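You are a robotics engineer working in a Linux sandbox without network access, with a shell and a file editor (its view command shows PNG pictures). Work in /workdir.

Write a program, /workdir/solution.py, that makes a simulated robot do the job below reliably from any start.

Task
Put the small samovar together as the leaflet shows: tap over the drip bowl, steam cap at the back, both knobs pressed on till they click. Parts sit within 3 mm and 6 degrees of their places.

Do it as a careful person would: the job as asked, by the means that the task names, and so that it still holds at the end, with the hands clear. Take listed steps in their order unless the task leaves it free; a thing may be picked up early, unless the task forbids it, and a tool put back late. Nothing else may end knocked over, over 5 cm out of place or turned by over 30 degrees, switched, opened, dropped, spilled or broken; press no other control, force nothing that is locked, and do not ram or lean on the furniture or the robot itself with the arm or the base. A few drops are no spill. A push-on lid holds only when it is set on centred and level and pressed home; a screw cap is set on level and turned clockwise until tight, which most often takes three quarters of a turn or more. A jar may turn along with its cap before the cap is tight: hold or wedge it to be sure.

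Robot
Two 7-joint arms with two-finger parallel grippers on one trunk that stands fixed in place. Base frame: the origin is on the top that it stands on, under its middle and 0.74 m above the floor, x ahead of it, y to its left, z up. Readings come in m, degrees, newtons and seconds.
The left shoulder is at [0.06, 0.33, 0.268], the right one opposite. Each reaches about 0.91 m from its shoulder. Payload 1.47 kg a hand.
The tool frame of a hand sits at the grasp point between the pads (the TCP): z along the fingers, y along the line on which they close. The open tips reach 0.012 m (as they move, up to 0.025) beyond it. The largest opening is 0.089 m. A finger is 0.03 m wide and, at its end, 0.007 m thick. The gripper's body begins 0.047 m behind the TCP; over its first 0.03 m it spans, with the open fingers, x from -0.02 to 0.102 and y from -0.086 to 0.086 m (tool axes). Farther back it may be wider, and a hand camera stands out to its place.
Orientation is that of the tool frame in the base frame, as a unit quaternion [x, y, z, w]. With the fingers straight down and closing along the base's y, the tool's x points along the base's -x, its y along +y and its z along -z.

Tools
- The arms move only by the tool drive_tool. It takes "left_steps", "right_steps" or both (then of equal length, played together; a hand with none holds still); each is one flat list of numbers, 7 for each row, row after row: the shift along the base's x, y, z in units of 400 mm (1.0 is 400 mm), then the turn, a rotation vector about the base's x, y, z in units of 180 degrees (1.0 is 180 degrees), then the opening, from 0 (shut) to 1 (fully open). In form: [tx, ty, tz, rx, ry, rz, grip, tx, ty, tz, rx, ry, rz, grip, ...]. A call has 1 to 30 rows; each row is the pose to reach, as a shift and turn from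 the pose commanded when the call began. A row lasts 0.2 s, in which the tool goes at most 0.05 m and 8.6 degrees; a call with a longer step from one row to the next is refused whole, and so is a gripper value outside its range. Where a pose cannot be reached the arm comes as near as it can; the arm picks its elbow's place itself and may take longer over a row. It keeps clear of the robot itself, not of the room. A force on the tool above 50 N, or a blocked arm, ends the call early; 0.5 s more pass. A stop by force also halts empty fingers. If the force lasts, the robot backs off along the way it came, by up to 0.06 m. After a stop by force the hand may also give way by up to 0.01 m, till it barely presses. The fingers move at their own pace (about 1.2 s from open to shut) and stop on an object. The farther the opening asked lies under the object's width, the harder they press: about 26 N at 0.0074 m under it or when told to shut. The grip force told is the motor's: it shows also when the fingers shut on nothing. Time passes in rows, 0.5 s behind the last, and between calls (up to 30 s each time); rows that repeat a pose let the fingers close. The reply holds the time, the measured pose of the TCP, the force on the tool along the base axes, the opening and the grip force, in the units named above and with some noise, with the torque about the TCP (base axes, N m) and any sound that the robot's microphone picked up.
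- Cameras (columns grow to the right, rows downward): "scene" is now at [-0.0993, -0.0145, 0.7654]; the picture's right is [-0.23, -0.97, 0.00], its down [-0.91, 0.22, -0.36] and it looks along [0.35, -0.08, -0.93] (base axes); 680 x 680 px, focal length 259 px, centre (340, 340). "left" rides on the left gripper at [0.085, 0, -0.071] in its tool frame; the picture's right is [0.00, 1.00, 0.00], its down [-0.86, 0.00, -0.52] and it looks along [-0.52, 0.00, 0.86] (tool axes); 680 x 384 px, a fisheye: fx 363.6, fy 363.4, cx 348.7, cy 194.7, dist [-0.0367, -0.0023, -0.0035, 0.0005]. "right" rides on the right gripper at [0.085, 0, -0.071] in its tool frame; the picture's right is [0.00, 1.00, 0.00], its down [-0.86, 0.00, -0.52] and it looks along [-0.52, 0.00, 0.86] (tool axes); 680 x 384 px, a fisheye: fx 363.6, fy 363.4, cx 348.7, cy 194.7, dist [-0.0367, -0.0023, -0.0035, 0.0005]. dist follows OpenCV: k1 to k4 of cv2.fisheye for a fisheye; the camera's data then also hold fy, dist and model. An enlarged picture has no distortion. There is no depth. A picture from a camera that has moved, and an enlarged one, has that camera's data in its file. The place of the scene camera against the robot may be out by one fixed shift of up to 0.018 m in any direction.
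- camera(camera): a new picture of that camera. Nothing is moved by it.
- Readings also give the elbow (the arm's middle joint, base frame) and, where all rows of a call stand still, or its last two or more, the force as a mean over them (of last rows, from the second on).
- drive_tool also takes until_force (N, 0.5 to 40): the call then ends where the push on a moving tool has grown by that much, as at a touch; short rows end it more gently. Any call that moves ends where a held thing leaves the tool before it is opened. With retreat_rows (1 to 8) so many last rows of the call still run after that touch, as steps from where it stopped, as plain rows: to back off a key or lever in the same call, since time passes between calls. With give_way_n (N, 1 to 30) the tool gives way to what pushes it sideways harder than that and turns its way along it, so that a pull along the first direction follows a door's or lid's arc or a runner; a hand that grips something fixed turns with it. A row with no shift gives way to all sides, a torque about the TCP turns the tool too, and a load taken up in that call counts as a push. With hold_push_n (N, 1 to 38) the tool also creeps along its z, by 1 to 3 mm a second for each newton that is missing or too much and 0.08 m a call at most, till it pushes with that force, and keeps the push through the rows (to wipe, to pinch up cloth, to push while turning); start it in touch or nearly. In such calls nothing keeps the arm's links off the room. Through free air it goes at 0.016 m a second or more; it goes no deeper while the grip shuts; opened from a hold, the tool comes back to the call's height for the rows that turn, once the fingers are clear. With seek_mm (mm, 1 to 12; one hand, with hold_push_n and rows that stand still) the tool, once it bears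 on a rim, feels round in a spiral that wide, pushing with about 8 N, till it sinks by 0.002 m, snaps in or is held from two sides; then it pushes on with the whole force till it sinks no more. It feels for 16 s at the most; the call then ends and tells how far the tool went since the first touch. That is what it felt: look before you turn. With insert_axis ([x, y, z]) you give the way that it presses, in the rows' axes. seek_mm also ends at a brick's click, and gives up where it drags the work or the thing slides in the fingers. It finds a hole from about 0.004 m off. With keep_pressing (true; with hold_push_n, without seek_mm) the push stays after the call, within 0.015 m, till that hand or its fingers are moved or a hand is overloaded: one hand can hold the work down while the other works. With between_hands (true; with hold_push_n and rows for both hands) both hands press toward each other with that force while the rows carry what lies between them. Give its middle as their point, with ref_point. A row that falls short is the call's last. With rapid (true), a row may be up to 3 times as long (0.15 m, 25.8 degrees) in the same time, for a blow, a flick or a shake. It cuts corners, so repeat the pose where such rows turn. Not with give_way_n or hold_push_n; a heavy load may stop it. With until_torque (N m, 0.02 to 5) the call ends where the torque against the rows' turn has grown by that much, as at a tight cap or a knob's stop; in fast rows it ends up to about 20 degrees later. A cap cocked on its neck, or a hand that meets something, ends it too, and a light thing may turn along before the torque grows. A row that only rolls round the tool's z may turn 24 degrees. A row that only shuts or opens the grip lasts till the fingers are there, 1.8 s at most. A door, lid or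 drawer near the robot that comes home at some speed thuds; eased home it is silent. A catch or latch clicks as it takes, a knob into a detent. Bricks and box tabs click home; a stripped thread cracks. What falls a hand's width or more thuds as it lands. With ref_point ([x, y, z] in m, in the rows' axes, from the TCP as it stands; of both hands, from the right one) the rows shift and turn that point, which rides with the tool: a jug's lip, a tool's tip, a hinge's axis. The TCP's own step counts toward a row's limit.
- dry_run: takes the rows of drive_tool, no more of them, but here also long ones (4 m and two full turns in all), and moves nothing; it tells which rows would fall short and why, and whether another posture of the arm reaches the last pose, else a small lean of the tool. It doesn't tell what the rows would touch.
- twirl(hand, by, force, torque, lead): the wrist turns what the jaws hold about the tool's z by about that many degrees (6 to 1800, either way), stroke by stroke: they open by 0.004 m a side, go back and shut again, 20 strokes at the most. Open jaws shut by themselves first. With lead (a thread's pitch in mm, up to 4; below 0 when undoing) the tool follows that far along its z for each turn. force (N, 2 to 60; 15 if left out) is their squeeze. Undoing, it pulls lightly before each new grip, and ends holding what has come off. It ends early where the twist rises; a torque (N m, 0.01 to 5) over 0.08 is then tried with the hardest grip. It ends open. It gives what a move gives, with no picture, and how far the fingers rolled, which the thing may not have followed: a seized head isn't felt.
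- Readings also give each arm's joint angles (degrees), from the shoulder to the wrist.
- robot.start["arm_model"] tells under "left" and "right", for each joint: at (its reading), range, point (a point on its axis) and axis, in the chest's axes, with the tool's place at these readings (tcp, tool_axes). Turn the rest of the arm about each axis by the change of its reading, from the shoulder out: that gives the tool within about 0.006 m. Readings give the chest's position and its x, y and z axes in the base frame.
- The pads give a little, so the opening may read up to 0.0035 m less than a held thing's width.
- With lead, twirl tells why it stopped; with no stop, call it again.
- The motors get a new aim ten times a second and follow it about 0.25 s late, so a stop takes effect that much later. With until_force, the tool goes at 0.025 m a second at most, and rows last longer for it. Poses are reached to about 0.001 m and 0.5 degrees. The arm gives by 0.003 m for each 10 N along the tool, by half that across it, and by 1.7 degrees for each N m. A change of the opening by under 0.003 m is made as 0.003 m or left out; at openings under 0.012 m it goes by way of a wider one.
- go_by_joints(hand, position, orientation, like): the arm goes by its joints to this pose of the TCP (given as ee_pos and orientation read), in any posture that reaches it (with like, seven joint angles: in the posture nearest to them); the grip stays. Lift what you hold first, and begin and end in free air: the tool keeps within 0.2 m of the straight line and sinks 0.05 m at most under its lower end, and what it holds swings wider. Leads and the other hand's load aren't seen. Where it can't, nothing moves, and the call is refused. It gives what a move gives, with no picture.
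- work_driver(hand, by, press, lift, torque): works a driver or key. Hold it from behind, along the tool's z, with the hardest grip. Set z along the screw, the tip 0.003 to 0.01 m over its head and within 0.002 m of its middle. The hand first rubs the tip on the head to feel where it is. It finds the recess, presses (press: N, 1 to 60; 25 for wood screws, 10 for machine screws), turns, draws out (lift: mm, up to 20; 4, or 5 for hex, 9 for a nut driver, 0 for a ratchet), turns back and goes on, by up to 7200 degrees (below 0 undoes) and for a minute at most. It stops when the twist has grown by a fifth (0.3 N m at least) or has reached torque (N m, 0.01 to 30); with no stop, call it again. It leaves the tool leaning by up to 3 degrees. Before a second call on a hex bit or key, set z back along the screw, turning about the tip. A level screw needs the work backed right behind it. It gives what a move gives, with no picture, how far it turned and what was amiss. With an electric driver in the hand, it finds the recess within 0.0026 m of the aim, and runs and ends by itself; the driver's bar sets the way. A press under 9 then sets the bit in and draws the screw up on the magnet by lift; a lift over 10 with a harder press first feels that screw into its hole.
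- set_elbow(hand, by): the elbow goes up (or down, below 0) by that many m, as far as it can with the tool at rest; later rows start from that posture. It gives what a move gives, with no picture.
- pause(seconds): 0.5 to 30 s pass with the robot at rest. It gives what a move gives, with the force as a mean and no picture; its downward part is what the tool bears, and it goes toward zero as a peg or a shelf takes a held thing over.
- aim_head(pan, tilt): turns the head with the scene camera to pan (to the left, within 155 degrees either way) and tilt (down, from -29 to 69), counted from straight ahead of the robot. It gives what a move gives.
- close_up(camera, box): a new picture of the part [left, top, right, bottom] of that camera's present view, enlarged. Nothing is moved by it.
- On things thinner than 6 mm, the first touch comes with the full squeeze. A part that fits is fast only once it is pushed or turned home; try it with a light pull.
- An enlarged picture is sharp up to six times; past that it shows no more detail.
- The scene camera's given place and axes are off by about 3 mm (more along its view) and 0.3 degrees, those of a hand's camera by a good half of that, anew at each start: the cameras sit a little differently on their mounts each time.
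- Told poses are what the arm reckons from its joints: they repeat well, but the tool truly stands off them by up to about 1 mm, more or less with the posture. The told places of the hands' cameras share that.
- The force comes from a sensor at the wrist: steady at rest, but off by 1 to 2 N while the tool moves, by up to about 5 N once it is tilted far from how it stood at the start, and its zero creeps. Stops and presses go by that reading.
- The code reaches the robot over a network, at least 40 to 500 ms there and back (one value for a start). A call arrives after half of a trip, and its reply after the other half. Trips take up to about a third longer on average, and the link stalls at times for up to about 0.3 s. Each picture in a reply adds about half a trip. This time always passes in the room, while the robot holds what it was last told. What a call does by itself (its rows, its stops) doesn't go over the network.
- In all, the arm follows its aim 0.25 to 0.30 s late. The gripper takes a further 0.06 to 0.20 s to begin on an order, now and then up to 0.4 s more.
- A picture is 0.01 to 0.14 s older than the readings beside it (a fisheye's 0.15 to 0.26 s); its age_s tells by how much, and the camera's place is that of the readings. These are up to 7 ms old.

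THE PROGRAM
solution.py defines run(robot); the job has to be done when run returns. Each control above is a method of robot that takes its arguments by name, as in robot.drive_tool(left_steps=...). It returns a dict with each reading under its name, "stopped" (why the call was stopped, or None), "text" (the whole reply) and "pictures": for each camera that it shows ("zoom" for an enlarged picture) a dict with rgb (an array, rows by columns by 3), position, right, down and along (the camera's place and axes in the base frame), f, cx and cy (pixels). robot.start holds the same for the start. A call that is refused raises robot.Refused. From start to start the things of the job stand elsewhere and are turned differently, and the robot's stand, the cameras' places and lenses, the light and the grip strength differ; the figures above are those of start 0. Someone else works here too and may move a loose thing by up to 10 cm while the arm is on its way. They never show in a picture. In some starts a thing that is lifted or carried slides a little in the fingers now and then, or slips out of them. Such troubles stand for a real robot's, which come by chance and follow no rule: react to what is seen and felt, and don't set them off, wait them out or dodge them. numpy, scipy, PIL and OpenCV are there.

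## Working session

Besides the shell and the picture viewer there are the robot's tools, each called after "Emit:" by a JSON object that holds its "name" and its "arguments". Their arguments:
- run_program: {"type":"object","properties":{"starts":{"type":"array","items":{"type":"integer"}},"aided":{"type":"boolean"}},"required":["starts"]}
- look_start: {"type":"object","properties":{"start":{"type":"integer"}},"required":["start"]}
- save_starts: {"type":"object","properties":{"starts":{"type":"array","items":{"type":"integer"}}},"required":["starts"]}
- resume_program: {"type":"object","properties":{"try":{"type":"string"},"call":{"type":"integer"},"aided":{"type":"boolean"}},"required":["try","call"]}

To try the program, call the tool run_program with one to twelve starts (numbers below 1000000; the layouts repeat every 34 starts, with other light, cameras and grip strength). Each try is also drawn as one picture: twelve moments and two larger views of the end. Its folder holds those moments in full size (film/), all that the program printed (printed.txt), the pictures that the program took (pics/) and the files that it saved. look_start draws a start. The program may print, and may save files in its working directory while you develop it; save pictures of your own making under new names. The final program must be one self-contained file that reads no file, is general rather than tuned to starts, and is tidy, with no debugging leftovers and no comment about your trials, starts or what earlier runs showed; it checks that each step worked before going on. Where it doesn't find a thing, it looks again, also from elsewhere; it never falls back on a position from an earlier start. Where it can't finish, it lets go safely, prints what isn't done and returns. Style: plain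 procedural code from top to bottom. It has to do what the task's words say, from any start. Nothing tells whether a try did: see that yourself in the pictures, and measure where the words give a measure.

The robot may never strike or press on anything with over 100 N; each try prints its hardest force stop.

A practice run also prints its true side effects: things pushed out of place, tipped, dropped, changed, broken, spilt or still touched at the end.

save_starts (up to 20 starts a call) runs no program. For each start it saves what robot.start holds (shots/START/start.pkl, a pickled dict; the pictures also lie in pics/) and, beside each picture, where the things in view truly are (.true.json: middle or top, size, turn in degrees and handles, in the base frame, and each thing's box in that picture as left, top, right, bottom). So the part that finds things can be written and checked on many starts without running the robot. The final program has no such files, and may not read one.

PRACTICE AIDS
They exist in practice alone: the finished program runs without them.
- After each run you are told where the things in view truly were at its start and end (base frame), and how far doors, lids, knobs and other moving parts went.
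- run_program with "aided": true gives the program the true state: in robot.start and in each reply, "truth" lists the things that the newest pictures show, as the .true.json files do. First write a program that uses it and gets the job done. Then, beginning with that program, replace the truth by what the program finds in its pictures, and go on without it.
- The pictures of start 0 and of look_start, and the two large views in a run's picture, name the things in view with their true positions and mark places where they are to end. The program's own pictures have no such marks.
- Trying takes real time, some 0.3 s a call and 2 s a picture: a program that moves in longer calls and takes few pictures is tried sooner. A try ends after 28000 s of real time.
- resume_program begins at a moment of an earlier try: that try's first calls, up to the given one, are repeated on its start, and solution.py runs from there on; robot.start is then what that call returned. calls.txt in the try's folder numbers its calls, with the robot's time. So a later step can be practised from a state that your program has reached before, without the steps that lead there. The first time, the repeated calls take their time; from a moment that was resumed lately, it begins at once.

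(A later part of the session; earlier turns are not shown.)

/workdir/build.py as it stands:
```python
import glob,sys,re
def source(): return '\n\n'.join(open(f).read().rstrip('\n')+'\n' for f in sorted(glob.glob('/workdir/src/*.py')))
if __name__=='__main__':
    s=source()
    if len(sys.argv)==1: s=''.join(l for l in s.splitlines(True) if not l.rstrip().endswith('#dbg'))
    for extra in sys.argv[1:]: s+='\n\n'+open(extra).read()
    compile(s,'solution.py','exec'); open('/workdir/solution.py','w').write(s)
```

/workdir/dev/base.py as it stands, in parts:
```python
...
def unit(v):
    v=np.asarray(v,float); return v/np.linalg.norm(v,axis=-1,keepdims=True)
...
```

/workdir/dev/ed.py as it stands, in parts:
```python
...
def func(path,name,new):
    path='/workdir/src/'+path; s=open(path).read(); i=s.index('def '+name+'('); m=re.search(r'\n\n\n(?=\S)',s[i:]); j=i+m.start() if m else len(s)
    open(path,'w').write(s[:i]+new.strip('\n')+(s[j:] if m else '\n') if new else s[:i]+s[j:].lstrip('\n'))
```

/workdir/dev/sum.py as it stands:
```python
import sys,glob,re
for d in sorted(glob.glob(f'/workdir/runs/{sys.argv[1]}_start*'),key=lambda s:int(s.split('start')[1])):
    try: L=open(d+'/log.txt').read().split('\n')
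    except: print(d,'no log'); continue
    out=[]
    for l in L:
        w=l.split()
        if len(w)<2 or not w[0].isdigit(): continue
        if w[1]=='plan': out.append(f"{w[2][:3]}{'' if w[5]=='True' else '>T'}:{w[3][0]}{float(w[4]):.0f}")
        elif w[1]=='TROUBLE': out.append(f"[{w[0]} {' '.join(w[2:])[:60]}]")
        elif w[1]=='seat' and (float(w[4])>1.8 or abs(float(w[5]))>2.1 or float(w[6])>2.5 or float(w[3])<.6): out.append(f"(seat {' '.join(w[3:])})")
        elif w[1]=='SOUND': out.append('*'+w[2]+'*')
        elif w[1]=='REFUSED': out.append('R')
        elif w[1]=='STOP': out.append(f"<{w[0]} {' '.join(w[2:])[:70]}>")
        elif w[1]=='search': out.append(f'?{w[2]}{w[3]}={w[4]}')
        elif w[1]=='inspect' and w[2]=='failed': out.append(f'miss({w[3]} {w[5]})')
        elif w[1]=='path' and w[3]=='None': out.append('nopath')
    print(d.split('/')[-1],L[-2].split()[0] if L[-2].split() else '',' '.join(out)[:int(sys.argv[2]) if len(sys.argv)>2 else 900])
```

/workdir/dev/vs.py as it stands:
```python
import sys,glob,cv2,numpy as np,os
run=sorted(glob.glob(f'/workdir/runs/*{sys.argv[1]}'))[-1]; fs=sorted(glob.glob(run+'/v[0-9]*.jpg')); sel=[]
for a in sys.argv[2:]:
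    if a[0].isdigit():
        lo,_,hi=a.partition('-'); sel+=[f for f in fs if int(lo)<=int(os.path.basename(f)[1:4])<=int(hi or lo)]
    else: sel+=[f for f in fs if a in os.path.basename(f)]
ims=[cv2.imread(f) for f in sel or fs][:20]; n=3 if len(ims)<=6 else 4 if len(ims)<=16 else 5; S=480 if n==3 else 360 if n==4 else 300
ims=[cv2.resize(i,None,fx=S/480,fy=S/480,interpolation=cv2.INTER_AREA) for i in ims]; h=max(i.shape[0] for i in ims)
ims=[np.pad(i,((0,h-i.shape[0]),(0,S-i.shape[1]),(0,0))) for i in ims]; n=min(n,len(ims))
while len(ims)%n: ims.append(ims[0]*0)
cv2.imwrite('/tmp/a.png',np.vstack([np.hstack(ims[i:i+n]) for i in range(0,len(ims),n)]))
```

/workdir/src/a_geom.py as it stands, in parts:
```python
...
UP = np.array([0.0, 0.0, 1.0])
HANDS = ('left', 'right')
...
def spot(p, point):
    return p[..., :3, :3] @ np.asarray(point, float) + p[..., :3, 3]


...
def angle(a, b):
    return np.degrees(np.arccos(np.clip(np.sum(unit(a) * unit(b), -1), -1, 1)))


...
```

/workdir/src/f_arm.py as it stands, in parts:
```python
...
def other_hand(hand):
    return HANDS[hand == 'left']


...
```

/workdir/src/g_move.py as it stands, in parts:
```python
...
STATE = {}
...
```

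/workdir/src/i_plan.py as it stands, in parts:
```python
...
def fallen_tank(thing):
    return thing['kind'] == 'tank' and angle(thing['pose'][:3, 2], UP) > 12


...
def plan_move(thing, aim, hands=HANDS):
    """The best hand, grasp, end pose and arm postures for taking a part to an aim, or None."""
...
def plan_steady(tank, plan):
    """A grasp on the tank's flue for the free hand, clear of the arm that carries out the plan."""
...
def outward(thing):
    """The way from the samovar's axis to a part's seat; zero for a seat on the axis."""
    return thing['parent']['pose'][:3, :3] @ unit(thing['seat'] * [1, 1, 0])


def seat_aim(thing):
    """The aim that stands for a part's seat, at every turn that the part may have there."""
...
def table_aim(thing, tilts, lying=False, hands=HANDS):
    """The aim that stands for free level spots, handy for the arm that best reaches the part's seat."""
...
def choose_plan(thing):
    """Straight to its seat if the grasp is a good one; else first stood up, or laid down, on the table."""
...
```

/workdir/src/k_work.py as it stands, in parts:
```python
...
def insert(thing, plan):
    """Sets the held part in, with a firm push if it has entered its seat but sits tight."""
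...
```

```bash
cd /workdir && python - <<'E'
import sys; sys.path.insert(0,'/workdir/dev'); from ed import *
func('i_plan.py','plug_plan','''def table_plan(thing, hands=HANDS):
    """A plan that stands a part up on the table or, if that is awkward, lays it at a handier spot."""
    kind = thing['kind']
    tilts = {'knob': (0, 8), 'cap': (0, 10, 20), 'crown': (0, 20), 'damper': (0, 15), 'tank': (0,),
             'plug': (0,)}.get(kind, (0, 20, 40, 60))
    plan = plan_move(thing, table_aim(thing, tilts, hands=hands))
    cost = plan['cost'] if plan else np.inf
    if kind != 'tank' and angle(thing['pose'][:3, 2], UP) > 45 and cost > 12 + 3 * thing['set down']:
        flat = plan_move(thing, table_aim(thing, (95, 110, 125), True))
        if flat and flat['cost'] < cost - 4:
            return flat
    return plan


def plug_plan(plug):
    """The plug goes in while the other hand steadies the tank; else it is stood up for that hand."""
    tank = plug['parent']
    plans = [plan_move(plug, seat_aim(plug), [hand]) for hand in HANDS
             if STATE[other_hand(hand)]['held'] is None]
    plans = [dict(plan, steady=plan_steady(tank, plan)) for plan in plans if plan]
    plans = [dict(plan, cost=plan['cost'] + plan['steady']['cost']) for plan in plans if plan['steady']]
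    best = min(plans, key=lambda plan: plan['cost'], default=None)
    if best and best['cost'] < (4.5 if plug['set down'] == 0 else 7 if plug['set down'] < 3 else 99):
        return best
    columns = {hand: STATE[hand]['arm']['points'][0] - tank['pose'][:3, 3] for hand in HANDS}
    return table_plan(plug, [max(HANDS, key=lambda hand: unit(columns[hand]) @ outward(plug))]) or best
''')
func('i_plan.py','choose_plan','''def choose_plan(thing):
    """Straight to its seat if the grasp is a good one; else first by way of the table."""
    if thing['kind'] == 'plug':
        return plug_plan(thing)
    direct, upright = plan_move(thing, seat_aim(thing)), angle(thing['pose'][:3, 2], UP) < 10
    if direct and not fallen_tank(thing) and (direct['cost'] < 3.5 or thing['set down'] > (0 if upright else 3)):
        return direct
    return table_plan(thing) or direct
''')
E
grep -B6 "slipped out" runs/02[2-5]_*/log.txt | cut -c6-150 | tail -60; grep " held " runs/02[2-5]_*/log.txt | tr -d '[]' | awk '{d=sqrt($4*$4+$5*$5+$6*$6); r=sqrt($7*$7+$8*$8+$9*$9); if(d>1.5||r>4||$3<0.6) print}' | cut -c6-120 | head -40
```

```text
025_start1/log.txt-306 inspect plug 2 0.85 0.87 [0.3120 -0.6092 0.0086 t0.2 y69.8]
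025_start1/log.txt-306 plan plug right 0.59 False 0.20 0.00 [0.30 0.04 0.07] None
025_start1/log.txt-331 before grasp 0.92 [-0.01 -0.02 0.02]
025_start1/log.txt-335 at grasp [0.13 0.07 0.32] 0.08
025_start1/log.txt-337 gripped 5.30 4.60 [-0.40 0.20 0.10]
025_start1/log.txt-338 path right 3 [55 6.00 2.00 134 -0.00 40 -33]
025_start1/log.txt:341 TROUBLE the plug slipped out

025_start10/log.txt-475 plan plug right 3.06 True 0.36 0.17 [0.20 0.08 0.14] 0.96
025_start10/log.txt-478 steady 0.86 [-0.10 -0.01 0.18]
025_start10/log.txt-484 flue 40.00 [-0.70 -0.10 -0.10]
025_start10/log.txt-484 path right 4 [75 -4.00 -3.00 129 -0.00 55 -171]
025_start10/log.txt-491   REFUSED right [39 -11.00 -2.00 127 -0.00 63 -126] [72 -6.00 -2.00 129 0.00 56 -164] [27 -50 3.00 161 18.00 69 86]
025_start10/log.txt-492   SOUND thud
025_start10/log.txt:494 TROUBLE the plug slipped out

025_start3/log.txt-638 seat bowl 0.86 0.07 1.05 0.28 0
025_start3/log.txt-659 inspect tank 2 0.83 0.86 [0.4377 0.1544 0.0090 t0.7 y-169.7]
025_start3/log.txt-659 plan tank right 0.98 True 0.66 0.26 [0.36 -0.23 0.21] None
025_start3/log.txt-680 before grasp 0.93 [-0.04 0.01 0.07]
025_start3/log.txt-685 at grasp [-0.41 -0.51 0.55] 0.38
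025_start3/log.txt-687 gripped 40.00 39.50 [-0.20 -0.60 0.40]
025_start3/log.txt:693 TROUBLE the tank slipped out
022_start0/log.txt:225 held 0.92 -1.04 0.44 1.50 -0.06 0.08 0.00
022_start0/log.txt:303 held 0.93 -0.32 0.06 0.54 -0.13 -5.03 0.11
022_start1/log.txt:137 held 0.90 -0.47 0.24 1.91 0.32 -2.17 -0.00
022_start1/log.txt:255 held 0.92 0.09 0.01 6.09 0.56 1.16 0.19
022_start3/log.txt:283 held 0.90 2.23 0.28 -3.95 0.46 2.24 -0.00
022_start3/log.txt:1032 held 0.91 -1.11 0.30 -2.90 0.64 0.23 0.00
023_start11/log.txt:891 held 0.82 -0.69 -0.13 -6.67 -0.64 -0.77 0.06
025_start0/log.txt:742 held 0.89 -0.51 0.00 2.09 -0.05 0.85 -0.00
025_start0/log.txt:889 held 0.89 -1.31 0.13 2.27 0.44 -1.06 0.00
025_start0/log.txt:967 held 0.85 -0.48 -0.29 -4.00 -0.20 -0.81 0.02
025_start0/log.txt:1116 held 0.86 -1.83 -0.21 1.58 -0.28 -0.89 0.00
025_start0/log.txt:1138 held 0.88 -0.54 0.29 -3.98 -0.27 -0.38 0.03
025_start1/log.txt:261 held 0.91 0.19 0.22 6.28 0.14 2.92 -0.63
025_start1/log.txt:471 held 0.84 -0.68 0.18 1.99 1.74 -0.86 0.41
025_start1/log.txt:952 held 0.89 0.00 -0.15 3.67 0.38 0.29 -0.00
025_start10/log.txt:147 held 0.78 -0.15 0.27 4.49 0.13 -0.80 0.00
025_start10/log.txt:319 held 0.90 -0.23 0.18 6.91 0.11 0.93 -1.85
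025_start10/log.txt:906 held 0.39 2.44 -0.13 -4.36 -0.66 -30 -1.65
025_start10/log.txt:912 held 0.43 1.54 0.76 0.89 0.36 -37 -2.30
025_start5/log.txt:213 held 0.89 -2.17 -0.25 -2.67 6.21 -6.76 -0.64
025_start5/log.txt:458 held 0.92 -0.22 0.24 3.14 0.08 0.16 1.70
025_start5/log.txt:604 held 0.93 -1.54 -0.08 1.97 0.08 0.08 0.00
025_start5/log.txt:674 held 0.87 -1.24 0.09 -2.18 1.33 -2.06 -0.00
025_start8/log.txt:328 held 0.89 0.15 -0.13 4.07 -0.33 -1.54 0.03
025_start9/log.txt:248 held 0.88 0.15 -0.39 -1.35 4.37 0.17 -0.45
025_start9/log.txt:827 held 0.96 -5.24 0.02 1.80 0.27 1.42 -0.02
025_start9/log.txt:974 held 0.89 0.89 0.82 -0.24 -5.52 1.37 -0.00
```

```bash
cd /workdir && python build.py dev/x_dbg.py
```

```text
(no output)
```

Emit:
{"name": "run_program", "arguments": {"starts": [2,3,4,5,6,8,10,17,18,7,13,14]}}

```text
start 2: the program ran to its end; ended at 1354 s after 727 calls; force stops 0; side effects: none; picture: runs/030_start2/film.png
truly, at the start (base frame, m): samovar foot middle [0.388, -0.168, 0.03], turned -177.0 degrees; samovar tank middle [0.382, 0.233, 0.089], turned 86.0 degrees; drip bowl middle [0.229, 0.204, 0.024], turned -125.0 degrees; fire grate middle [0.225, -0.024, 0.026], turned -143.0 degrees; tap plug middle [0.505, -0.642, 0.036], turned 101.0 degrees; samovar cover middle [0.419, -0.396, 0.022], turned 80.0 degrees; steam cap middle [0.228, -0.541, 0.021], turned -62.0 degrees; samovar crown middle [0.394, -0.521, 0.029], turned 48.0 degrees; flue damper middle [0.224, -0.614, 0.029], turned -57.0 degrees; cover knob middle [0.29, -0.455, 0.018], turned 79.0 degrees; cover knob middle [0.289, -0.527, 0.018], turned 55.0 degrees; samovar leaflet middle [0.628, -0.215, 0.133], turned -90.0 degrees; samovar tank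 board middle [0.34, 0.111, 0.011], turned -83.0 degrees; samovar parts board middle [0.361, -0.537, 0.015], turned -92.0 degrees
truly, at the end (base frame, m): samovar foot middle [0.388, -0.168, 0.03], turned -177.0 degrees; samovar tank middle [0.388, -0.174, 0.128], turned -177.0 degrees; drip bowl middle [0.385, -0.101, 0.022], turned -17.0 degrees; tap plug middle [0.385, -0.114, 0.109], turned 2.0 degrees; samovar cover middle [0.391, -0.198, 0.168], turned -177.0 degrees; steam cap middle [0.393, -0.24, 0.177], turned -45.0 degrees; samovar crown middle [0.39, -0.198, 0.202], turned -55.0 degrees; flue damper middle [0.39, -0.197, 0.22], turned 111.0 degrees; cover knob middle [0.348, -0.2, 0.178], turned 104.0 degrees; cover knob middle [0.434, -0.195, 0.178], turned 70.0 degrees

start 3: the program ran to its end; ended at 1443 s after 890 calls; force stops 0; side effects: none; picture: runs/030_start3/film.png
truly, at the start (base frame, m): samovar foot middle [0.338, -0.234, 0.03], turned -71.0 degrees; samovar tank middle [0.433, 0.179, 0.089], turned -170.0 degrees; drip bowl middle [0.247, 0.241, 0.021], turned -38.0 degrees; fire grate middle [0.258, 0.099, 0.026], turned 51.0 degrees; tap plug middle [0.256, -0.527, 0.036], turned 87.0 degrees; samovar cover middle [0.463, -0.511, 0.024], turned -159.0 degrees; steam cap middle [0.202, -0.534, 0.021], turned 124.0 degrees; samovar crown middle [0.207, -0.411, 0.026], turned 28.0 degrees; flue damper middle [0.305, -0.631, 0.029], turned -100.0 degrees; cover knob middle [0.322, -0.397, 0.013], turned 124.0 degrees; cover knob middle [0.216, -0.48, 0.018], turned 129.0 degrees; samovar tank board middle [0.355, 0.093, 0.011], turned -94.0 degrees; samovar leaflet middle [0.628, -0.215, 0.133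], turned -90.0 degrees
truly, at the end (base frame, m): samovar foot middle [0.338, -0.234, 0.03], turned -71.0 degrees; samovar tank middle [0.343, -0.232, 0.128], turned -71.0 degrees; drip bowl middle [0.274, -0.257, 0.022], turned 58.0 degrees; fire grate middle [0.365, -0.225, 0.053], turned -165.0 degrees; tap plug middle [0.286, -0.252, 0.109], turned -71.0 degrees; samovar cover middle [0.366, -0.224, 0.168], turned -70.0 degrees; steam cap middle [0.406, -0.209, 0.177], turned -150.0 degrees; samovar crown middle [0.366, -0.224, 0.202], turned -58.0 degrees; flue damper middle [0.366, -0.225, 0.22], turned -81.0 degrees; cover knob middle [0.351, -0.184, 0.178], turned -165.0 degrees; cover knob middle [0.38, -0.265, 0.178], turned -112.0 degrees
the grate slipped out
the plug slipped out

start 4: the program ran to its end; ended at 1026 s after 740 calls; force stops 0; side effects: none; picture: runs/030_start4/film.png
truly, at the start (base frame, m): samovar foot middle [0.263, -0.208, 0.03], turned 19.0 degrees; samovar tank middle [0.366, 0.188, 0.089], turned 131.0 degrees; drip bowl middle [0.196, 0.234, 0.024], turned -117.0 degrees; fire grate middle [0.155, -0.008, 0.026], turned 174.0 degrees; tap plug middle [0.381, -0.388, 0.027], turned 23.0 degrees; samovar cover middle [0.344, -0.481, 0.024], turned -170.0 degrees; steam cap middle [0.148, -0.669, 0.009], turned 2.0 degrees; samovar crown middle [0.102, -0.47, 0.027], turned 12.0 degrees; flue damper middle [0.094, -0.626, 0.024], turned 177.0 degrees; cover knob middle [0.229, -0.459, 0.018], turned 94.0 degrees; cover knob middle [0.211, -0.55, 0.018], turned -47.0 degrees; samovar leaflet middle [0.529, -0.227, 0.133], turned -89.0 degrees; samovar tank board middle [0.241, 0.11, 0.011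], turned -90.0 degrees; samovar parts board middle [0.26, -0.525, 0.015], turned -90.0 degrees
truly, at the end (base frame, m): samovar foot middle [0.263, -0.207, 0.03], turned 19.0 degrees; samovar tank middle [0.262, -0.203, 0.128], turned 19.0 degrees; drip bowl middle [0.284, -0.272, 0.022], turned 51.0 degrees; tap plug middle [0.281, -0.26, 0.109], turned 19.0 degrees; samovar cover middle [0.254, -0.181, 0.168], turned 19.0 degrees; steam cap middle [0.24, -0.141, 0.177], turned -49.0 degrees; samovar crown middle [0.254, -0.18, 0.202], turned -150.0 degrees; flue damper middle [0.255, -0.181, 0.22], turned -58.0 degrees; cover knob middle [0.294, -0.167, 0.178], turned 42.0 degrees; cover knob middle [0.213, -0.195, 0.178], turned 69.0 degrees; samovar parts board middle [0.26, -0.525, 0.015], turned -90.0 degrees

start 5: the program ran to its end; ended at 1184 s after 813 calls; force stops 0; side effects: none; picture: runs/030_start5/film.png
truly, at the start (base frame, m): samovar foot middle [0.25, 0.029, 0.03], turned 111.0 degrees; samovar tank middle [0.444, 0.427, 0.089], turned 90.0 degrees; drip bowl middle [0.176, 0.47, 0.024], turned -72.0 degrees; fire grate middle [0.259, 0.322, 0.026], turned -11.0 degrees; tap plug middle [0.466, -0.357, 0.027], turned 25.0 degrees; samovar cover middle [0.383, -0.207, 0.024], turned 171.0 degrees; steam cap middle [0.418, -0.392, 0.021], turned 170.0 degrees; samovar crown middle [0.23, -0.24, 0.029], turned 170.0 degrees; flue damper middle [0.184, -0.392, 0.029], turned 63.0 degrees; cover knob middle [0.259, -0.176, 0.019], turned 76.0 degrees; cover knob middle [0.289, -0.234, 0.019], turned -84.0 degrees; samovar leaflet middle [0.584, 0.068, 0.133], turned -90.0 degrees; samovar parts board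 middle [0.31, -0.275, 0.015], turned -90.0 degrees
truly, at the end (base frame, m): samovar foot middle [0.25, 0.029, 0.03], turned 111.0 degrees; samovar tank middle [0.245, 0.027, 0.128], turned 111.0 degrees; drip bowl middle [0.314, 0.053, 0.022], turned 84.0 degrees; tap plug middle [0.301, 0.048, 0.109], turned -74.0 degrees; samovar cover middle [0.223, 0.018, 0.168], turned 111.0 degrees; steam cap middle [0.184, 0.002, 0.177], turned -93.0 degrees; samovar crown middle [0.224, 0.018, 0.202], turned -154.0 degrees; flue damper middle [0.223, 0.018, 0.22], turned -97.0 degrees; cover knob middle [0.239, -0.022, 0.178], turned -6.0 degrees; cover knob middle [0.208, 0.058, 0.178], turned 95.0 degrees
the cover isn't where it was

start 6: the program ran to its end; ended at 1359 s after 774 calls; force stops 0; side effects: none; picture: runs/030_start6/film.png
truly, at the start (base frame, m): samovar foot middle [0.377, -0.232, 0.03], turned 73.0 degrees; samovar tank middle [0.487, 0.107, 0.089], turned -177.0 degrees; drip bowl middle [0.198, 0.195, 0.021], turned 126.0 degrees; fire grate middle [0.302, 0.087, 0.026], turned -89.0 degrees; tap plug middle [0.264, -0.569, 0.036], turned -154.0 degrees; samovar cover middle [0.408, -0.448, 0.024], turned -172.0 degrees; steam cap middle [0.465, -0.537, 0.021], turned 59.0 degrees; samovar crown middle [0.215, -0.67, 0.025], turned -55.0 degrees; flue damper middle [0.208, -0.45, 0.029], turned 141.0 degrees; cover knob middle [0.281, -0.423, 0.019], turned 106.0 degrees; cover knob middle [0.264, -0.518, 0.019], turned -82.0 degrees; samovar tank board middle [0.359, 0.073, 0.011], turned -89.0 degrees; samovar leaflet middle [0.628, -0.215, 0.133], turned -90.0 degrees
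truly, at the end (base frame, m): samovar foot middle [0.377, -0.232, 0.03], turned 73.0 degrees; samovar tank middle [0.372, -0.229, 0.128], turned 74.0 degrees; drip bowl middle [0.442, -0.251, 0.022], turned 83.0 degrees; tap plug middle [0.43, -0.246, 0.109], turned -106.0 degrees; samovar cover middle [0.35, -0.223, 0.168], turned 73.0 degrees; steam cap middle [0.309, -0.211, 0.177], turned 87.0 degrees; samovar crown middle [0.35, -0.223, 0.202], turned -44.0 degrees; flue damper middle [0.349, -0.222, 0.22], turned 110.0 degrees; cover knob middle [0.362, -0.182, 0.178], turned 73.0 degrees; cover knob middle [0.337, -0.264, 0.178], turned 158.0 degrees
the cover wasn't gripped right
the left arm finds no way

start 8: the program ran to its end; ended at 1184 s after 786 calls; force stops 0; side effects: none; picture: runs/030_start8/film.png
truly, at the start (base frame, m): samovar foot middle [0.239, -0.205, 0.03], turned -1.0 degrees; samovar tank middle [0.349, 0.172, 0.089], turned 127.0 degrees; drip bowl middle [0.137, 0.236, 0.021], turned 100.0 degrees; fire grate middle [0.136, 0.085, 0.026], turned 66.0 degrees; tap plug middle [0.237, -0.575, 0.036], turned -150.0 degrees; samovar cover middle [0.302, -0.401, 0.024], turned 10.0 degrees; steam cap middle [0.324, -0.613, 0.021], turned 81.0 degrees; samovar crown middle [0.127, -0.507, 0.029], turned 47.0 degrees; flue damper middle [0.423, -0.557, 0.025], turned -117.0 degrees; cover knob middle [0.185, -0.42, 0.019], turned 101.0 degrees; cover knob middle [0.248, -0.534, 0.019], turned -162.0 degrees; samovar leaflet middle [0.528, -0.225, 0.133], turned -91.0 degrees; samovar tank board middle [0.26, 0.095, 0.011], turned -90.0 degrees
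truly, at the end (base frame, m): samovar foot middle [0.239, -0.205, 0.03], turned -1.0 degrees; samovar tank middle [0.24, -0.199, 0.128], turned 0.0 degrees; drip bowl middle [0.238, -0.271, 0.022], turned -65.0 degrees; tap plug middle [0.239, -0.258, 0.109], turned 178.0 degrees; samovar cover middle [0.24, -0.174, 0.168], turned 0.0 degrees; steam cap middle [0.24, -0.131, 0.177], turned -38.0 degrees; samovar crown middle [0.24, -0.174, 0.202], turned 1.0 degrees; flue damper middle [0.24, -0.174, 0.22], turned -76.0 degrees; cover knob middle [0.283, -0.175, 0.178], turned 171.0 degrees; cover knob middle [0.197, -0.174, 0.178], turned 101.0 degrees; samovar parts board middle [0.26, -0.524, 0.015], turned -90.0 degrees

start 10: the program ran to its end; ended at 1081 s after 703 calls; force stops 0; side effects: none; picture: runs/030_start10/film.png
truly, at the start (base frame, m): samovar foot middle [0.219, 0.132, 0.03], turned -27.0 degrees; samovar tank middle [0.461, 0.48, 0.089], turned 33.0 degrees; drip bowl middle [0.272, 0.442, 0.024], turned 9.0 degrees; fire grate middle [0.175, 0.347, 0.026], turned -170.0 degrees; tap plug middle [0.211, -0.29, 0.036], turned -143.0 degrees; samovar cover middle [0.459, -0.191, 0.024], turned 98.0 degrees; steam cap middle [0.133, -0.268, 0.009], turned -11.0 degrees; samovar crown middle [0.193, -0.055, 0.029], turned -66.0 degrees; flue damper middle [0.147, -0.199, 0.025], turned 104.0 degrees; cover knob middle [0.256, -0.178, 0.019], turned -58.0 degrees; cover knob middle [0.297, -0.202, 0.019], turned 63.0 degrees; samovar parts board middle [0.31, -0.175, 0.015], turned -90.0 degrees; samovar leaflet middle [0.578, 0.135, 0.133], turned -90.0 degrees
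truly, at the end (base frame, m): samovar foot middle [0.219, 0.132, 0.03], turned -27.0 degrees; samovar tank middle [0.222, 0.136, 0.128], turned -27.0 degrees; drip bowl middle [0.189, 0.072, 0.022], turned -33.0 degrees; tap plug middle [0.195, 0.083, 0.109], turned -23.0 degrees; samovar cover middle [0.233, 0.158, 0.168], turned -27.0 degrees; steam cap middle [0.133, -0.268, 0.009], turned -11.0 degrees; samovar crown middle [0.193, -0.055, 0.029], turned -66.0 degrees; flue damper middle [0.147, -0.2, 0.025], turned 104.0 degrees; cover knob middle [0.257, -0.177, 0.019], turned 12.0 degrees; cover knob middle [0.294, -0.201, 0.019], turned 141.0 degrees
the right arm was stopped: stopped (right hand): the held thing left the tool; the commanded pose is now the measured one
the cover slipped out
the right arm finds no way
the left arm was stopped: out of reach
the right arm finds no way
the fingers met something beside the cap
the right arm finds no way
the right arm finds no way
the fingers met something beside the cap
the right arm finds no way
the right arm finds no way
the left arm was stopped: out of reach
the right arm finds no way
the right arm finds no way
not done: cap, knob, knob, crown, damper

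start 17: the program ran to its end; ended at 1646 s after 978 calls; force stops 0; side effects: none; picture: runs/030_start17/film.png
truly, at the start (base frame, m): samovar foot middle [0.239, -0.168, 0.03], turned 8.0 degrees; samovar tank middle [0.328, 0.22, 0.089], turned 151.0 degrees; drip bowl middle [0.104, 0.169, 0.024], turned 41.0 degrees; fire grate middle [0.244, 0.002, 0.026], turned -163.0 degrees; tap plug middle [0.466, -0.517, 0.007], turned 68.0 degrees; samovar cover middle [0.33, -0.48, 0.024], turned -90.0 degrees; steam cap middle [0.357, -0.593, 0.021], turned 113.0 degrees; samovar crown middle [0.136, -0.609, 0.029], turned -129.0 degrees; flue damper middle [0.255, -0.648, 0.029], turned 180.0 degrees; cover knob middle [0.272, -0.355, 0.009], turned -169.0 degrees; cover knob middle [0.216, -0.556, 0.019], turned -9.0 degrees; samovar leaflet middle [0.528, -0.215, 0.133], turned -90.0 degrees; samovar tank board middle [0.247, 0.107, 0.011], turned -87.0 degrees; samovar parts board middle [0.26, -0.525, 0.015], turned -90.0 degrees
truly, at the end (base frame, m): samovar foot middle [0.239, -0.168, 0.03], turned 8.0 degrees; samovar tank middle [0.238, -0.163, 0.128], turned 8.0 degrees; drip bowl middle [0.247, -0.234, 0.022], turned -98.0 degrees; tap plug middle [0.246, -0.222, 0.109], turned -173.0 degrees; samovar cover middle [0.236, -0.139, 0.168], turned 8.0 degrees; steam cap middle [0.23, -0.096, 0.177], turned 91.0 degrees; samovar crown middle [0.236, -0.139, 0.202], turned -31.0 degrees; flue damper middle [0.236, -0.138, 0.22], turned -143.0 degrees; cover knob middle [0.278, -0.133, 0.178], turned 171.0 degrees; cover knob middle [0.193, -0.145, 0.178], turned 12.0 degrees; samovar parts board middle [0.26, -0.525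, 0.015], turned -90.0 degrees
the bowl slipped out
the plug slipped out

start 18: the program ran to its end; ended at 1314 s after 794 calls; force stops 0; side effects: none; picture: runs/030_start18/film.png
truly, at the start (base frame, m): samovar foot middle [0.385, -0.179, 0.03], turned 159.0 degrees; samovar tank middle [0.597, 0.121, 0.066], turned 158.0 degrees; drip bowl middle [0.216, 0.133, 0.024], turned -100.0 degrees; fire grate middle [0.301, 0.188, 0.026], turned 96.0 degrees; tap plug middle [0.424, -0.362, 0.007], turned 152.0 degrees; samovar cover middle [0.415, -0.536, 0.024], turned -179.0 degrees; steam cap middle [0.316, -0.57, 0.021], turned -43.0 degrees; samovar crown middle [0.194, -0.46, 0.026], turned 40.0 degrees; flue damper middle [0.23, -0.659, 0.024], turned 48.0 degrees; cover knob middle [0.299, -0.369, 0.013], turned 79.0 degrees; cover knob middle [0.276, -0.504, 0.018], turned 107.0 degrees; samovar tank board middle [0.36, 0.095, 0.011], turned -90.0 degrees; samovar leaflet middle [0.634, -0.255, 0.133], turned -91.0 degrees
truly, at the end (base frame, m): samovar foot middle [0.385, -0.179, 0.03], turned 160.0 degrees; samovar tank middle [0.384, -0.183, 0.128], turned 159.0 degrees; drip bowl middle [0.41, -0.116, 0.022], turned 119.0 degrees; tap plug middle [0.406, -0.127, 0.109], turned -20.0 degrees; samovar cover middle [0.377, -0.206, 0.168], turned 160.0 degrees; steam cap middle [0.362, -0.246, 0.177], turned -78.0 degrees; samovar crown middle [0.377, -0.205, 0.202], turned -102.0 degrees; flue damper middle [0.377, -0.206, 0.22], turned 118.0 degrees; cover knob middle [0.336, -0.191, 0.178], turned 151.0 degrees; cover knob middle [0.417, -0.22, 0.178], turned -11.0 degrees
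the plug slipped out

start 7: the program ran to its end; ended at 899 s after 653 calls; force stops 0; side effects: none; picture: runs/030_start7/film.png
truly, at the start (base frame, m): samovar foot middle [0.427, -0.255, 0.03], turned 2.0 degrees; samovar tank middle [0.397, 0.214, 0.089], turned -136.0 degrees; drip bowl middle [0.234, 0.128, 0.024], turned -12.0 degrees; fire grate middle [0.424, 0.004, 0.026], turned -129.0 degrees; tap plug middle [0.466, -0.567, 0.036], turned -84.0 degrees; samovar cover middle [0.433, -0.481, 0.024], turned -92.0 degrees; steam cap middle [0.272, -0.635, 0.021], turned -6.0 degrees; samovar crown middle [0.241, -0.483, 0.029], turned 30.0 degrees; flue damper middle [0.219, -0.587, 0.029], turned -43.0 degrees; cover knob middle [0.276, -0.391, 0.019], turned -71.0 degrees; cover knob middle [0.356, -0.437, 0.019], turned 83.0 degrees; samovar leaflet middle [0.632, -0.238, 0.133], turned -90.0 degrees; samovar tank board middle [0.356, 0.096, 0.011], turned -88.0 degrees
truly, at the end (base frame, m): samovar foot middle [0.427, -0.255, 0.03], turned 2.0 degrees; samovar tank middle [0.427, -0.249, 0.128], turned 3.0 degrees; drip bowl middle [0.43, -0.321, 0.022], turned -49.0 degrees; fire grate middle [0.426, -0.225, 0.053], turned -97.0 degrees; tap plug middle [0.43, -0.309, 0.109], turned -177.0 degrees; samovar cover middle [0.427, -0.224, 0.168], turned 3.0 degrees; steam cap middle [0.425, -0.181, 0.177], turned -151.0 degrees; samovar crown middle [0.427, -0.225, 0.202], turned 36.0 degrees; flue damper middle [0.427, -0.224, 0.22], turned 13.0 degrees; cover knob middle [0.47, -0.222, 0.178], turned 10.0 degrees; cover knob middle [0.384, -0.227, 0.178], turned 26.0 degrees

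start 13: the program ran to its end; ended at 1122 s after 713 calls; force stops 0; side effects: none; picture: runs/030_start13/film.png
truly, at the start (base frame, m): samovar foot middle [0.355, -0.207, 0.03], turned 73.0 degrees; samovar tank middle [0.38, 0.163, 0.089], turned 2.0 degrees; drip bowl middle [0.195, 0.211, 0.02], turned -178.0 degrees; fire grate middle [0.221, 0.074, 0.026], turned -9.0 degrees; tap plug middle [0.323, -0.665, 0.027], turned -10.0 degrees; samovar cover middle [0.291, -0.384, 0.022], turned 96.0 degrees; steam cap middle [0.382, -0.63, 0.021], turned 45.0 degrees; samovar crown middle [0.24, -0.507, 0.029], turned 33.0 degrees; flue damper middle [0.231, -0.646, 0.029], turned -48.0 degrees; cover knob middle [0.196, -0.419, 0.012], turned 162.0 degrees; cover knob middle [0.323, -0.549, 0.019], turned -50.0 degrees; samovar leaflet middle [0.631, -0.194, 0.133], turned -92.0 degrees; samovar tank board middle [0.333, 0.07, 0.011], turned -101.0 degrees
truly, at the end (base frame, m): samovar foot middle [0.355, -0.207, 0.03], turned 73.0 degrees; samovar tank middle [0.35, -0.206, 0.128], turned 73.0 degrees; drip bowl middle [0.42, -0.225, 0.022], turned 90.0 degrees; tap plug middle [0.407, -0.223, 0.109], turned 74.0 degrees; samovar cover middle [0.328, -0.198, 0.168], turned 73.0 degrees; steam cap middle [0.287, -0.185, 0.177], turned 149.0 degrees; samovar crown middle [0.328, -0.198, 0.202], turned 62.0 degrees; flue damper middle [0.328, -0.198, 0.22], turned -135.0 degrees; cover knob middle [0.34, -0.157, 0.178], turned -169.0 degrees; cover knob middle [0.315, -0.239, 0.178], turned -116.0 degrees

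start 14: the program ran to its end; ended at 1409 s after 760 calls; force stops 0; side effects: none; picture: runs/030_start14/film.png
truly, at the start (base frame, m): samovar foot middle [0.311, 0.175, 0.03], turned 164.0 degrees; samovar tank middle [0.416, 0.54, 0.089], turned 149.0 degrees; drip bowl middle [0.149, 0.477, 0.024], turned -91.0 degrees; fire grate middle [0.149, 0.56, 0.026], turned -88.0 degrees; tap plug middle [0.255, -0.295, 0.036], turned -113.0 degrees; samovar cover middle [0.443, -0.184, 0.024], turned -89.0 degrees; steam cap middle [0.238, -0.195, 0.021], turned -120.0 degrees; samovar crown middle [0.165, -0.048, 0.026], turned -151.0 degrees; flue damper middle [0.155, -0.241, 0.029], turned -59.0 degrees; cover knob middle [0.236, -0.059, 0.019], turned -166.0 degrees; cover knob middle [0.249, -0.115, 0.019], turned -71.0 degrees; samovar leaflet middle [0.576, 0.144, 0.133], turned -89.0 degrees; samovar parts board middle [0.299, -0.182, 0.015], turned -95.0 degrees; samovar tank board middle [0.296, 0.456, 0.011], turned -87.0 degrees
truly, at the end (base frame, m): samovar foot middle [0.311, 0.175, 0.03], turned 164.0 degrees; samovar tank middle [0.309, 0.17, 0.128], turned 165.0 degrees; drip bowl middle [0.33, 0.238, 0.022], turned 88.0 degrees; tap plug middle [0.326, 0.228, 0.109], turned -18.0 degrees; samovar cover middle [0.304, 0.146, 0.168], turned 165.0 degrees; steam cap middle [0.293, 0.105, 0.177], turned -32.0 degrees; samovar crown middle [0.304, 0.147, 0.202], turned -21.0 degrees; flue damper middle [0.303, 0.148, 0.22], turned -1.0 degrees; cover knob middle [0.345, 0.135, 0.178], turned -14.0 degrees; cover knob middle [0.262, 0.158, 0.178], turned 170.0 degrees
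the knob slipped out
```

```bash
cd /workdir; python dev/sum.py 030 1100; grep -h "seat plug" runs/030_start{5,10,14,8,2}/log.txt; grep -h "driven" runs/030_*/log.txt | cut -c1-70 | head -40 | awk '{printf "%s | ", $0}'
```

```text
030_start2 1343 gra:r0 bow:r0 tan:l1 plu>T:r1 plu:l3 cov:r1 cap:r1 kno>T:r8 kno:r0 *snap* kno>T:r8 kno:r0 *snap* cro:r0 dam:r0
030_start3 1434 gra:r0 [159 the grate slipped out] miss(grate 0) ?grate0=0.91 gra:r0 bow:l2 tan:r1 plu:r4 *thud* [493 the plug slipped out] miss(plug 0) ?plug0=0.85 plu>T:r7 plu>T:r12 plu:r4 cov:r0 cap:r1 kno>T:r8 kno:r0 *snap* kno>T:r6 kno>T:r5 kno:r0 *snap* cro:r3 R dam:r0
030_start4 1020 gra:l0 bow:r2 tan:l0 plu:r3 cov:r1 cap>T:r7 cap:l2 kno>T:r12 R kno:r0 *snap* kno>T:r7 kno:r1 *snap* cro:r3 R dam:r1
030_start5 1174 gra:l2 bow:l2 R tan:l0 plu:l4 cov:r1 cap:r1 kno>T:r7 kno:r1 [683 the cover isn't where it was] kno>T:r2 kno>T:r6 kno:r0 *snap* (seat 0.71 1.11 2.65 1.63 0) kno>T:r9 kno:l0 *snap* cro:l1 dam:r3 R
030_start6 1350 gra:r0 bow:r1 tan:r1 plu:r3 cov:r1 [527 the cover wasn't gripped right] miss(cover 0) ?cover0=0.84 cov:r1 cap:r1 kno>T:l8 nopath [778 the left arm finds no way] kno>T:r8 kno:r1 *snap* kno>T:r7 kno:r0 *snap* cro:r1 dam:r2
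030_start7 892 gra:r0 bow:r0 tan:r1 plu:r3 cov:r0 cap:r1 kno>T:r8 kno:r0 *snap* kno>T:r7 kno:r1 *snap* cro:r1 dam:r0
030_start8 1178 R <108 : 0.1> gra:l1 bow>T:r4 bow:r2 R R tan:l0 plu:r4 cov:r1 cap:r1 kno>T:r8 kno:r0 *snap* kno>T:r4 kno>T:l6 kno:l1 *snap* cro:r2 dam:r1
030_start10 1072 gra:l3 bow:l1 tan:l0 plu>T:r4 plu:r3 cov:r1 *thud* [444 the right arm was stopped: stopped (right hand): the held th] cov:r0 [449 the cover slipped out] cov:r1 cap>T:r10 R <560 d as far as the arm can: row 5 (row 5: the arm would meet the robot's > nopath [560 the right arm finds no way] cap>T:l10 R <607 ce: 0.0> [607 the left arm was stopped: out of reach] cap>T:r12 R <657 as far as the arm can: row 12 (row 12: the arm would meet the robot's > nopath [657 the right arm finds no way] cap>T:l9 <704 orce: 0.1> [704 the fingers met something beside the cap] cap>T:r10 R <755 as far as the arm can: row 12 (row 12: the arm would meet the robot's > nopath [755 the right arm finds no way] cap>T:r12 R <789 ed as far as the arm can: row 8 (row 8: the arm would meet the robot's> nopath [789 the right arm finds no way] cap>T:l13 <832 _force: 0.1> [832 the fingers met something beside the cap] cap>T:r13 R <881 d as far as the arm can: row 18 (row 18: the arm would meet the robot'> nopath [881 the right arm finds no way] cap>T:r14 R <921 as far as the arm can: row 12 (row 12: the arm would meet th
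030_start13 1115 gra:r1 R bow:r2 tan:l1 plu:r3 cov:r1 cap:r1 kno>T:r6 R kno>T:r5 kno:r0 *snap* kno>T:r7 kno:r0 *snap* cro:r1 dam:r1
030_start14 1400 gra:l1 bow:l2 tan:l0 plu:l4 cov:r0 cap:l1 (seat 0.84 2.63 -0.98 0.12 0) kno>T:r9 kno:r0 *snap* (seat 0.73 2.79 1.05 1.68 0) kno>T:l8 [998 the knob slipped out] miss(knob 0) ?knob0=0.84 kno>T:r10 kno:r1 *snap* cro:r1 dam:l2
030_start17 1636 gra:l0 bow:l3 [248 the bowl slipped out] miss(bowl 0) ?bowl0=0.86 bow>T:r4 R R <353 ar as the arm can: row 6 (row 6: the arm would meet the robot's body; > R bow:l1 tan:l0 plu>T:r7 *thud* [667 the plug slipped out] miss(plug 0) ?plug0=0.84 plu>T:l8 plu>T:r13 plu:r4 cov:r1 cap:r2 kno>T:r6 kno:l0 *snap* kno>T:r7 kno:l1 *snap* R cro:r1 dam:r0
030_start18 1305 gra:r1 bow:r0 tan>T:l5 tan:r0 plu>T:r7 plu>T:l13 *thud* [553 the plug slipped out] miss(plug 0) ?plug0=0.80 plu>T:l11 plu:l3 cov:r0 cap:r1 kno:r1 *snap* kno>T:r8 kno:r0 *snap* cro:r3 R dam:r1
431 seat plug 0.84 0.21 0.56 0.94 4.47
403 seat plug 0.88 0.24 0.29 0.92 4.41
550 seat plug 0.81 1.01 0.44 2.25 2.64
497 seat plug 0.73 1.25 0.02 1.78 0.03
635 seat plug 0.78 0.37 0.21 1.05 0.19
560   driven [-6.12 13.57 0.10 -1.01 6.52 -11.67 -12.11] | 602   driven [-2.02 1.37 2.83 0.11 -3.39 0.04 2.04] | 657   driven [-12.56 0.48 11.16 -0.78 3.04 0.66 0.24] | 755   driven [-13.49 -0.68 14.07 -0.46 3.87 0.90 -3.38] | 789   driven [-4.31 6.39 5.93 -0.90 2.16 -4.99 12.57] | 881   driven [3.97 -0.48 -4.72 -0.21 -2.42 0.76 2.40] | 921   driven [-7.43 7.70 4.52 -1.10 7.89 -4.17 -9.17] | 1034   driven [-12.06 -1.15 12.16 -0.56 3.21 0.97 -3.35] | 1072   driven [15.95 2.63 -15.86 -1.40 -5.18 -3.51 4.73] | 196   driven [-4.86 -0.24 5.15 0.59 -2.62 -0.16 2.34] | 688   driven [-15.25 2.00 16.47 -2.15 17.02 3.52 -13.12] | 346   driven [13.60 -10.65 -26 24 14.07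 -9.34 -5.07] | 353   driven [22 2.67 -2.47 -4.28 -10.76 1.13 -13.61] | 359   driven [-4.87 -27 -38 -2.65 39 13.00 -19.45] | 1481   driven [-1.34 0.21 1.38 -0.06 0.09 -0.27 -2.32] | 1209   driven [-2.77 0.54 2.33 -0.17 3.43 1.19 -2.40] | 1335   driven [2.82 -1.31 -2.38 0.75 -4.71 -1.87 3.38] | 683   driven [0.22 -5.51 -0.70 1.85 -11.40 -4.74 8.17] | 938   driven [-2.17 1.10 1.19 -0.77 5.16 2.13 -4.13] | 206   driven [-5.27 2.67 4.31 -0.93 6.64 2.98 -4.48] | 1147   driven [1.51 -0.43 -1.40 0.24 -2.05 -0.39 1.58] | 108   driven [-4.01 -0.10 2.79 -8.39 -0.94 8.66 8.94] | 279   driven [-43 5.90 40 4.77 -13.80 16.60 19.77] | 281   driven [-10.61 3.28 9.02 -1.43 7.41 4.96 -6.47] | 
```

```bash
cd /workdir && grep -A28 "plan plug left" runs/030_start5/log.txt | cut -c1-110; echo; sed -n '/^6[4-9][0-9] /p' runs/030_start5/log.txt | cut -c1-110; echo; sed -n '/^4[1-4][0-9] /p' runs/030_start10/log.txt | cut -c1-150
```

```text
308 plan plug left 3.79 True 22.45 22.73 [0.31 0.05 0.14] 0.45
319 path left 4 [72 61 -26 57 33 46 161]
334 before grasp 0.86 [-0.51 -1.52 0.09]
338 at grasp [0.28 0.43 0.31] 0.15
340 gripped 26.50 26.80 [0.40 -0.80 0.50]
342 path left 4 [-83 -27 0.00 121 0.00 86 0.00]
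363 steady 0.92 [0.99 0.81 0.15]
370 flue 40.00 [1.30 0.70 0.20]
380 held 0.77 [1.25 0.17 1.96] [-1.28 -3.52 -4.24]
380 target 0.71 [-0.69 0.09 -0.01]
382 held 0.82 [0.25 0.34 0.30] [-0.48 -0.76 -2.00]
382 target 0.69 [-0.10 -0.23 -0.09]
386 inserted 0 0 [0.48 0.35 13.05] [0.90 -0.40 -2.50]
387   push 12.95 [0.00 0.30 2.60]
388   push 12.55 [-1.50 0.90 6.40]
390   push 11.45 [-0.80 0.30 6.30]
391   push 9.25 [-0.60 -0.10 6.40]
392   push 7.25 [-0.50 -0.80 6.40]
394   push 4.85 [-0.40 1.10 6.50]
395   push 2.65 [-0.50 -0.50 6.40]
396   push 0.65 [-0.50 -0.10 6.40]
397   push 0.55 [-1.10 0.40 9.00]
398   push 0.35 [-0.60 1.90 13.20]
400 held 0.90 [0.43 0.10 0.10] [-0.59 -0.73 -2.02]
400 height 0.79
414 path right 4 [55 -3.00 2.00 125 0.00 58 27]
423 path right 4 [64 -2.00 -7.00 124 -0.00 58 -93]
431 parent tank 0.67 [-0.01 0.31 0.94]
431 seat plug 0.84 0.21 0.56 0.94 4.47

641 set down None [0.47 -0.08 -0.11]
654 inspect knob 2 0.69 0.65 [0.4214 -0.2357 0.0108 t4.1 y-0.0]
654 plan knob right 0.54 True 4.10 0.47 [0.21 0.06 0.20] None
662 before grasp 0.59 [1.25 0.18 -0.11]
667 at grasp [-0.43 0.03 0.52] 0.21
668 gripped 18.70 19.00 [0.70 -0.40 0.00]
670 path right 4 [71 -10.00 -1.00 126 -0.00 64 -41]
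678 held 0.85 [2.35 -0.18 -0.21] [0.25 -40 -0.09]
678 target 0.80 [0.94 -0.64 0.13]
682   settle [0.45 0.85 2.42] [0.07 -0.42 -0.19]
683 held 0.79 [0.23 -0.12 -0.07] [0.16 -1.19 0.00]
683 target 0.33 [-0.02 0.72 -0.01]
683 TROUBLE the cover isn't where it was
697 inspect tank 2 0.67 0.89 [0.2223 0.0181 0.0483 t0.2 y111.3]
697 plan knob right 1.97 False 0.11 32.54 [0.36 -0.13 0.03] None
697 path right 4 [25 -3.00 -1.00 156 69 32 -128]

426 inspect cover 2 0.81 0.92 [0.4585 -0.1916 0.0092 t0.0 y98.3]
426 plan cover right 0.55 True 0.04 0.25 [0.23 0.16 0.19] None
434 before grasp 0.93 [-0.24 0.08 -0.24]
438 at grasp [0.07 0.08 0.02] 0.18
440 gripped 54.00 54.00 [0.40 -0.60 0.60]
442 path right 4 [64 8.00 7.00 101 -1.00 71 -127]
444   SOUND thud
444 TROUBLE the right arm was stopped: stopped (right hand): the held thing left the tool; the commanded pose is now the measured one
446 plan cover right 0.40 True 0.11 0.25 [0.23 0.16 0.19] None
446 path right 4 [68 8.00 3.00 101 -1.00 71 -127]
449 TROUBLE the cover slipped out
```

```bash
cd /workdir && ls runs/030_start5/*.jpg | sed 's/.*\///; s/.jpg//' | tr '\n' ' '; grep -h " seat \(plug\|tank\|cover\)" runs/030_*/log.txt | awk '{printf "%s %s | ", $3,$8}'
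```

```text
v001_inspect_foot v002_inspect_foot v003_inspect_grate v004_inspect_grate v005_pick_grate v006_over_grate v007_over_grate v008_in_grate v009_seat_grate v010_seat_grate v011_inspect_bowl v012_inspect_bowl v013_pick_bowl v014_over_bowl v015_over_bowl v016_in_bowl v017_seat_bowl v018_seat_bowl v019_inspect_tank v020_inspect_tank v021_pick_tank v022_over_tank v023_over_tank v024_in_tank v025_seat_tank v026_seat_tank v027_inspect_plug v028_inspect_plug v029_pick_plug v030_steady v031_over_plug v032_over_plug v033_in_plug v034_seat_plug v035_seat_plug v036_inspect_cover v037_inspect_cover v038_pick_cover v039_over_cover v040_over_cover v041_in_cover v042_seat_cover v043_seat_cover v044_inspect_cap v045_inspect_cap v046_pick_cap v047_over_cap v048_over_cap v049_in_cap v050_seat_cap v051_seat_cap v052_inspect_knob v053_inspect_knob v054_pick_knob v055_down_knob v056_inspect_knob v057_inspect_knob v058_pick_knob v059_over_knob v060_over_knob v061_inspect_tank v062_inspect_tank v063_down_knob v064_inspect_knob v065_inspect_knob v066_pick_knob v067_down_knob v068_inspect_knob v069_inspect_knob v070_pick_knob v071_over_knob v072_over_knob v073_in_knob v074_seat_knob v075_seat_knob v076_inspect_knob v077_inspect_knob v078_pick_knob v079_down_knob v080_inspect_knob v081_inspect_knob v082_pick_knob v083_over_knob v084_over_knob v085_in_knob v086_seat_knob v087_seat_knob v088_inspect_crown v089_inspect_crown v090_pick_crown v091_over_crown v092_over_crown v093_in_crown v094_seat_crown v095_seat_crown v096_inspect_damper v097_inspect_damper v098_pick_damper v099_over_damper v100_over_damper v101_in_damper v102_seat_damper v103_seat_damper tank 0.68 | plug 4.41 | cover 0.06 | tank 0.57 | plug 0.25 | cover 0.11 | tank 0.11 | plug 2.64 | cover 0.01 | tank 0.28 | plug 0.87 | cover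 0.25 | tank 0.23 | plug 0.44 | cover 0.27 | tank 0.18 | plug 0.19 | cover 0.19 | tank 0.60 | plug 0.02 | cover 0.18 | tank 0.12 | plug 0.05 | cover 0.14 | tank 0.18 | plug 4.47 | cover 0.08 | tank 0.13 | plug 0.37 | cover 0.21 | tank 0.36 | plug 0.29 | cover 0.14 | tank 0.59 | plug 0.03 | cover 0.19 | 
```

```bash
cd /workdir && python dev/vs.py 030_start5 29 31-35 55-60
```

```text
(no output)
```

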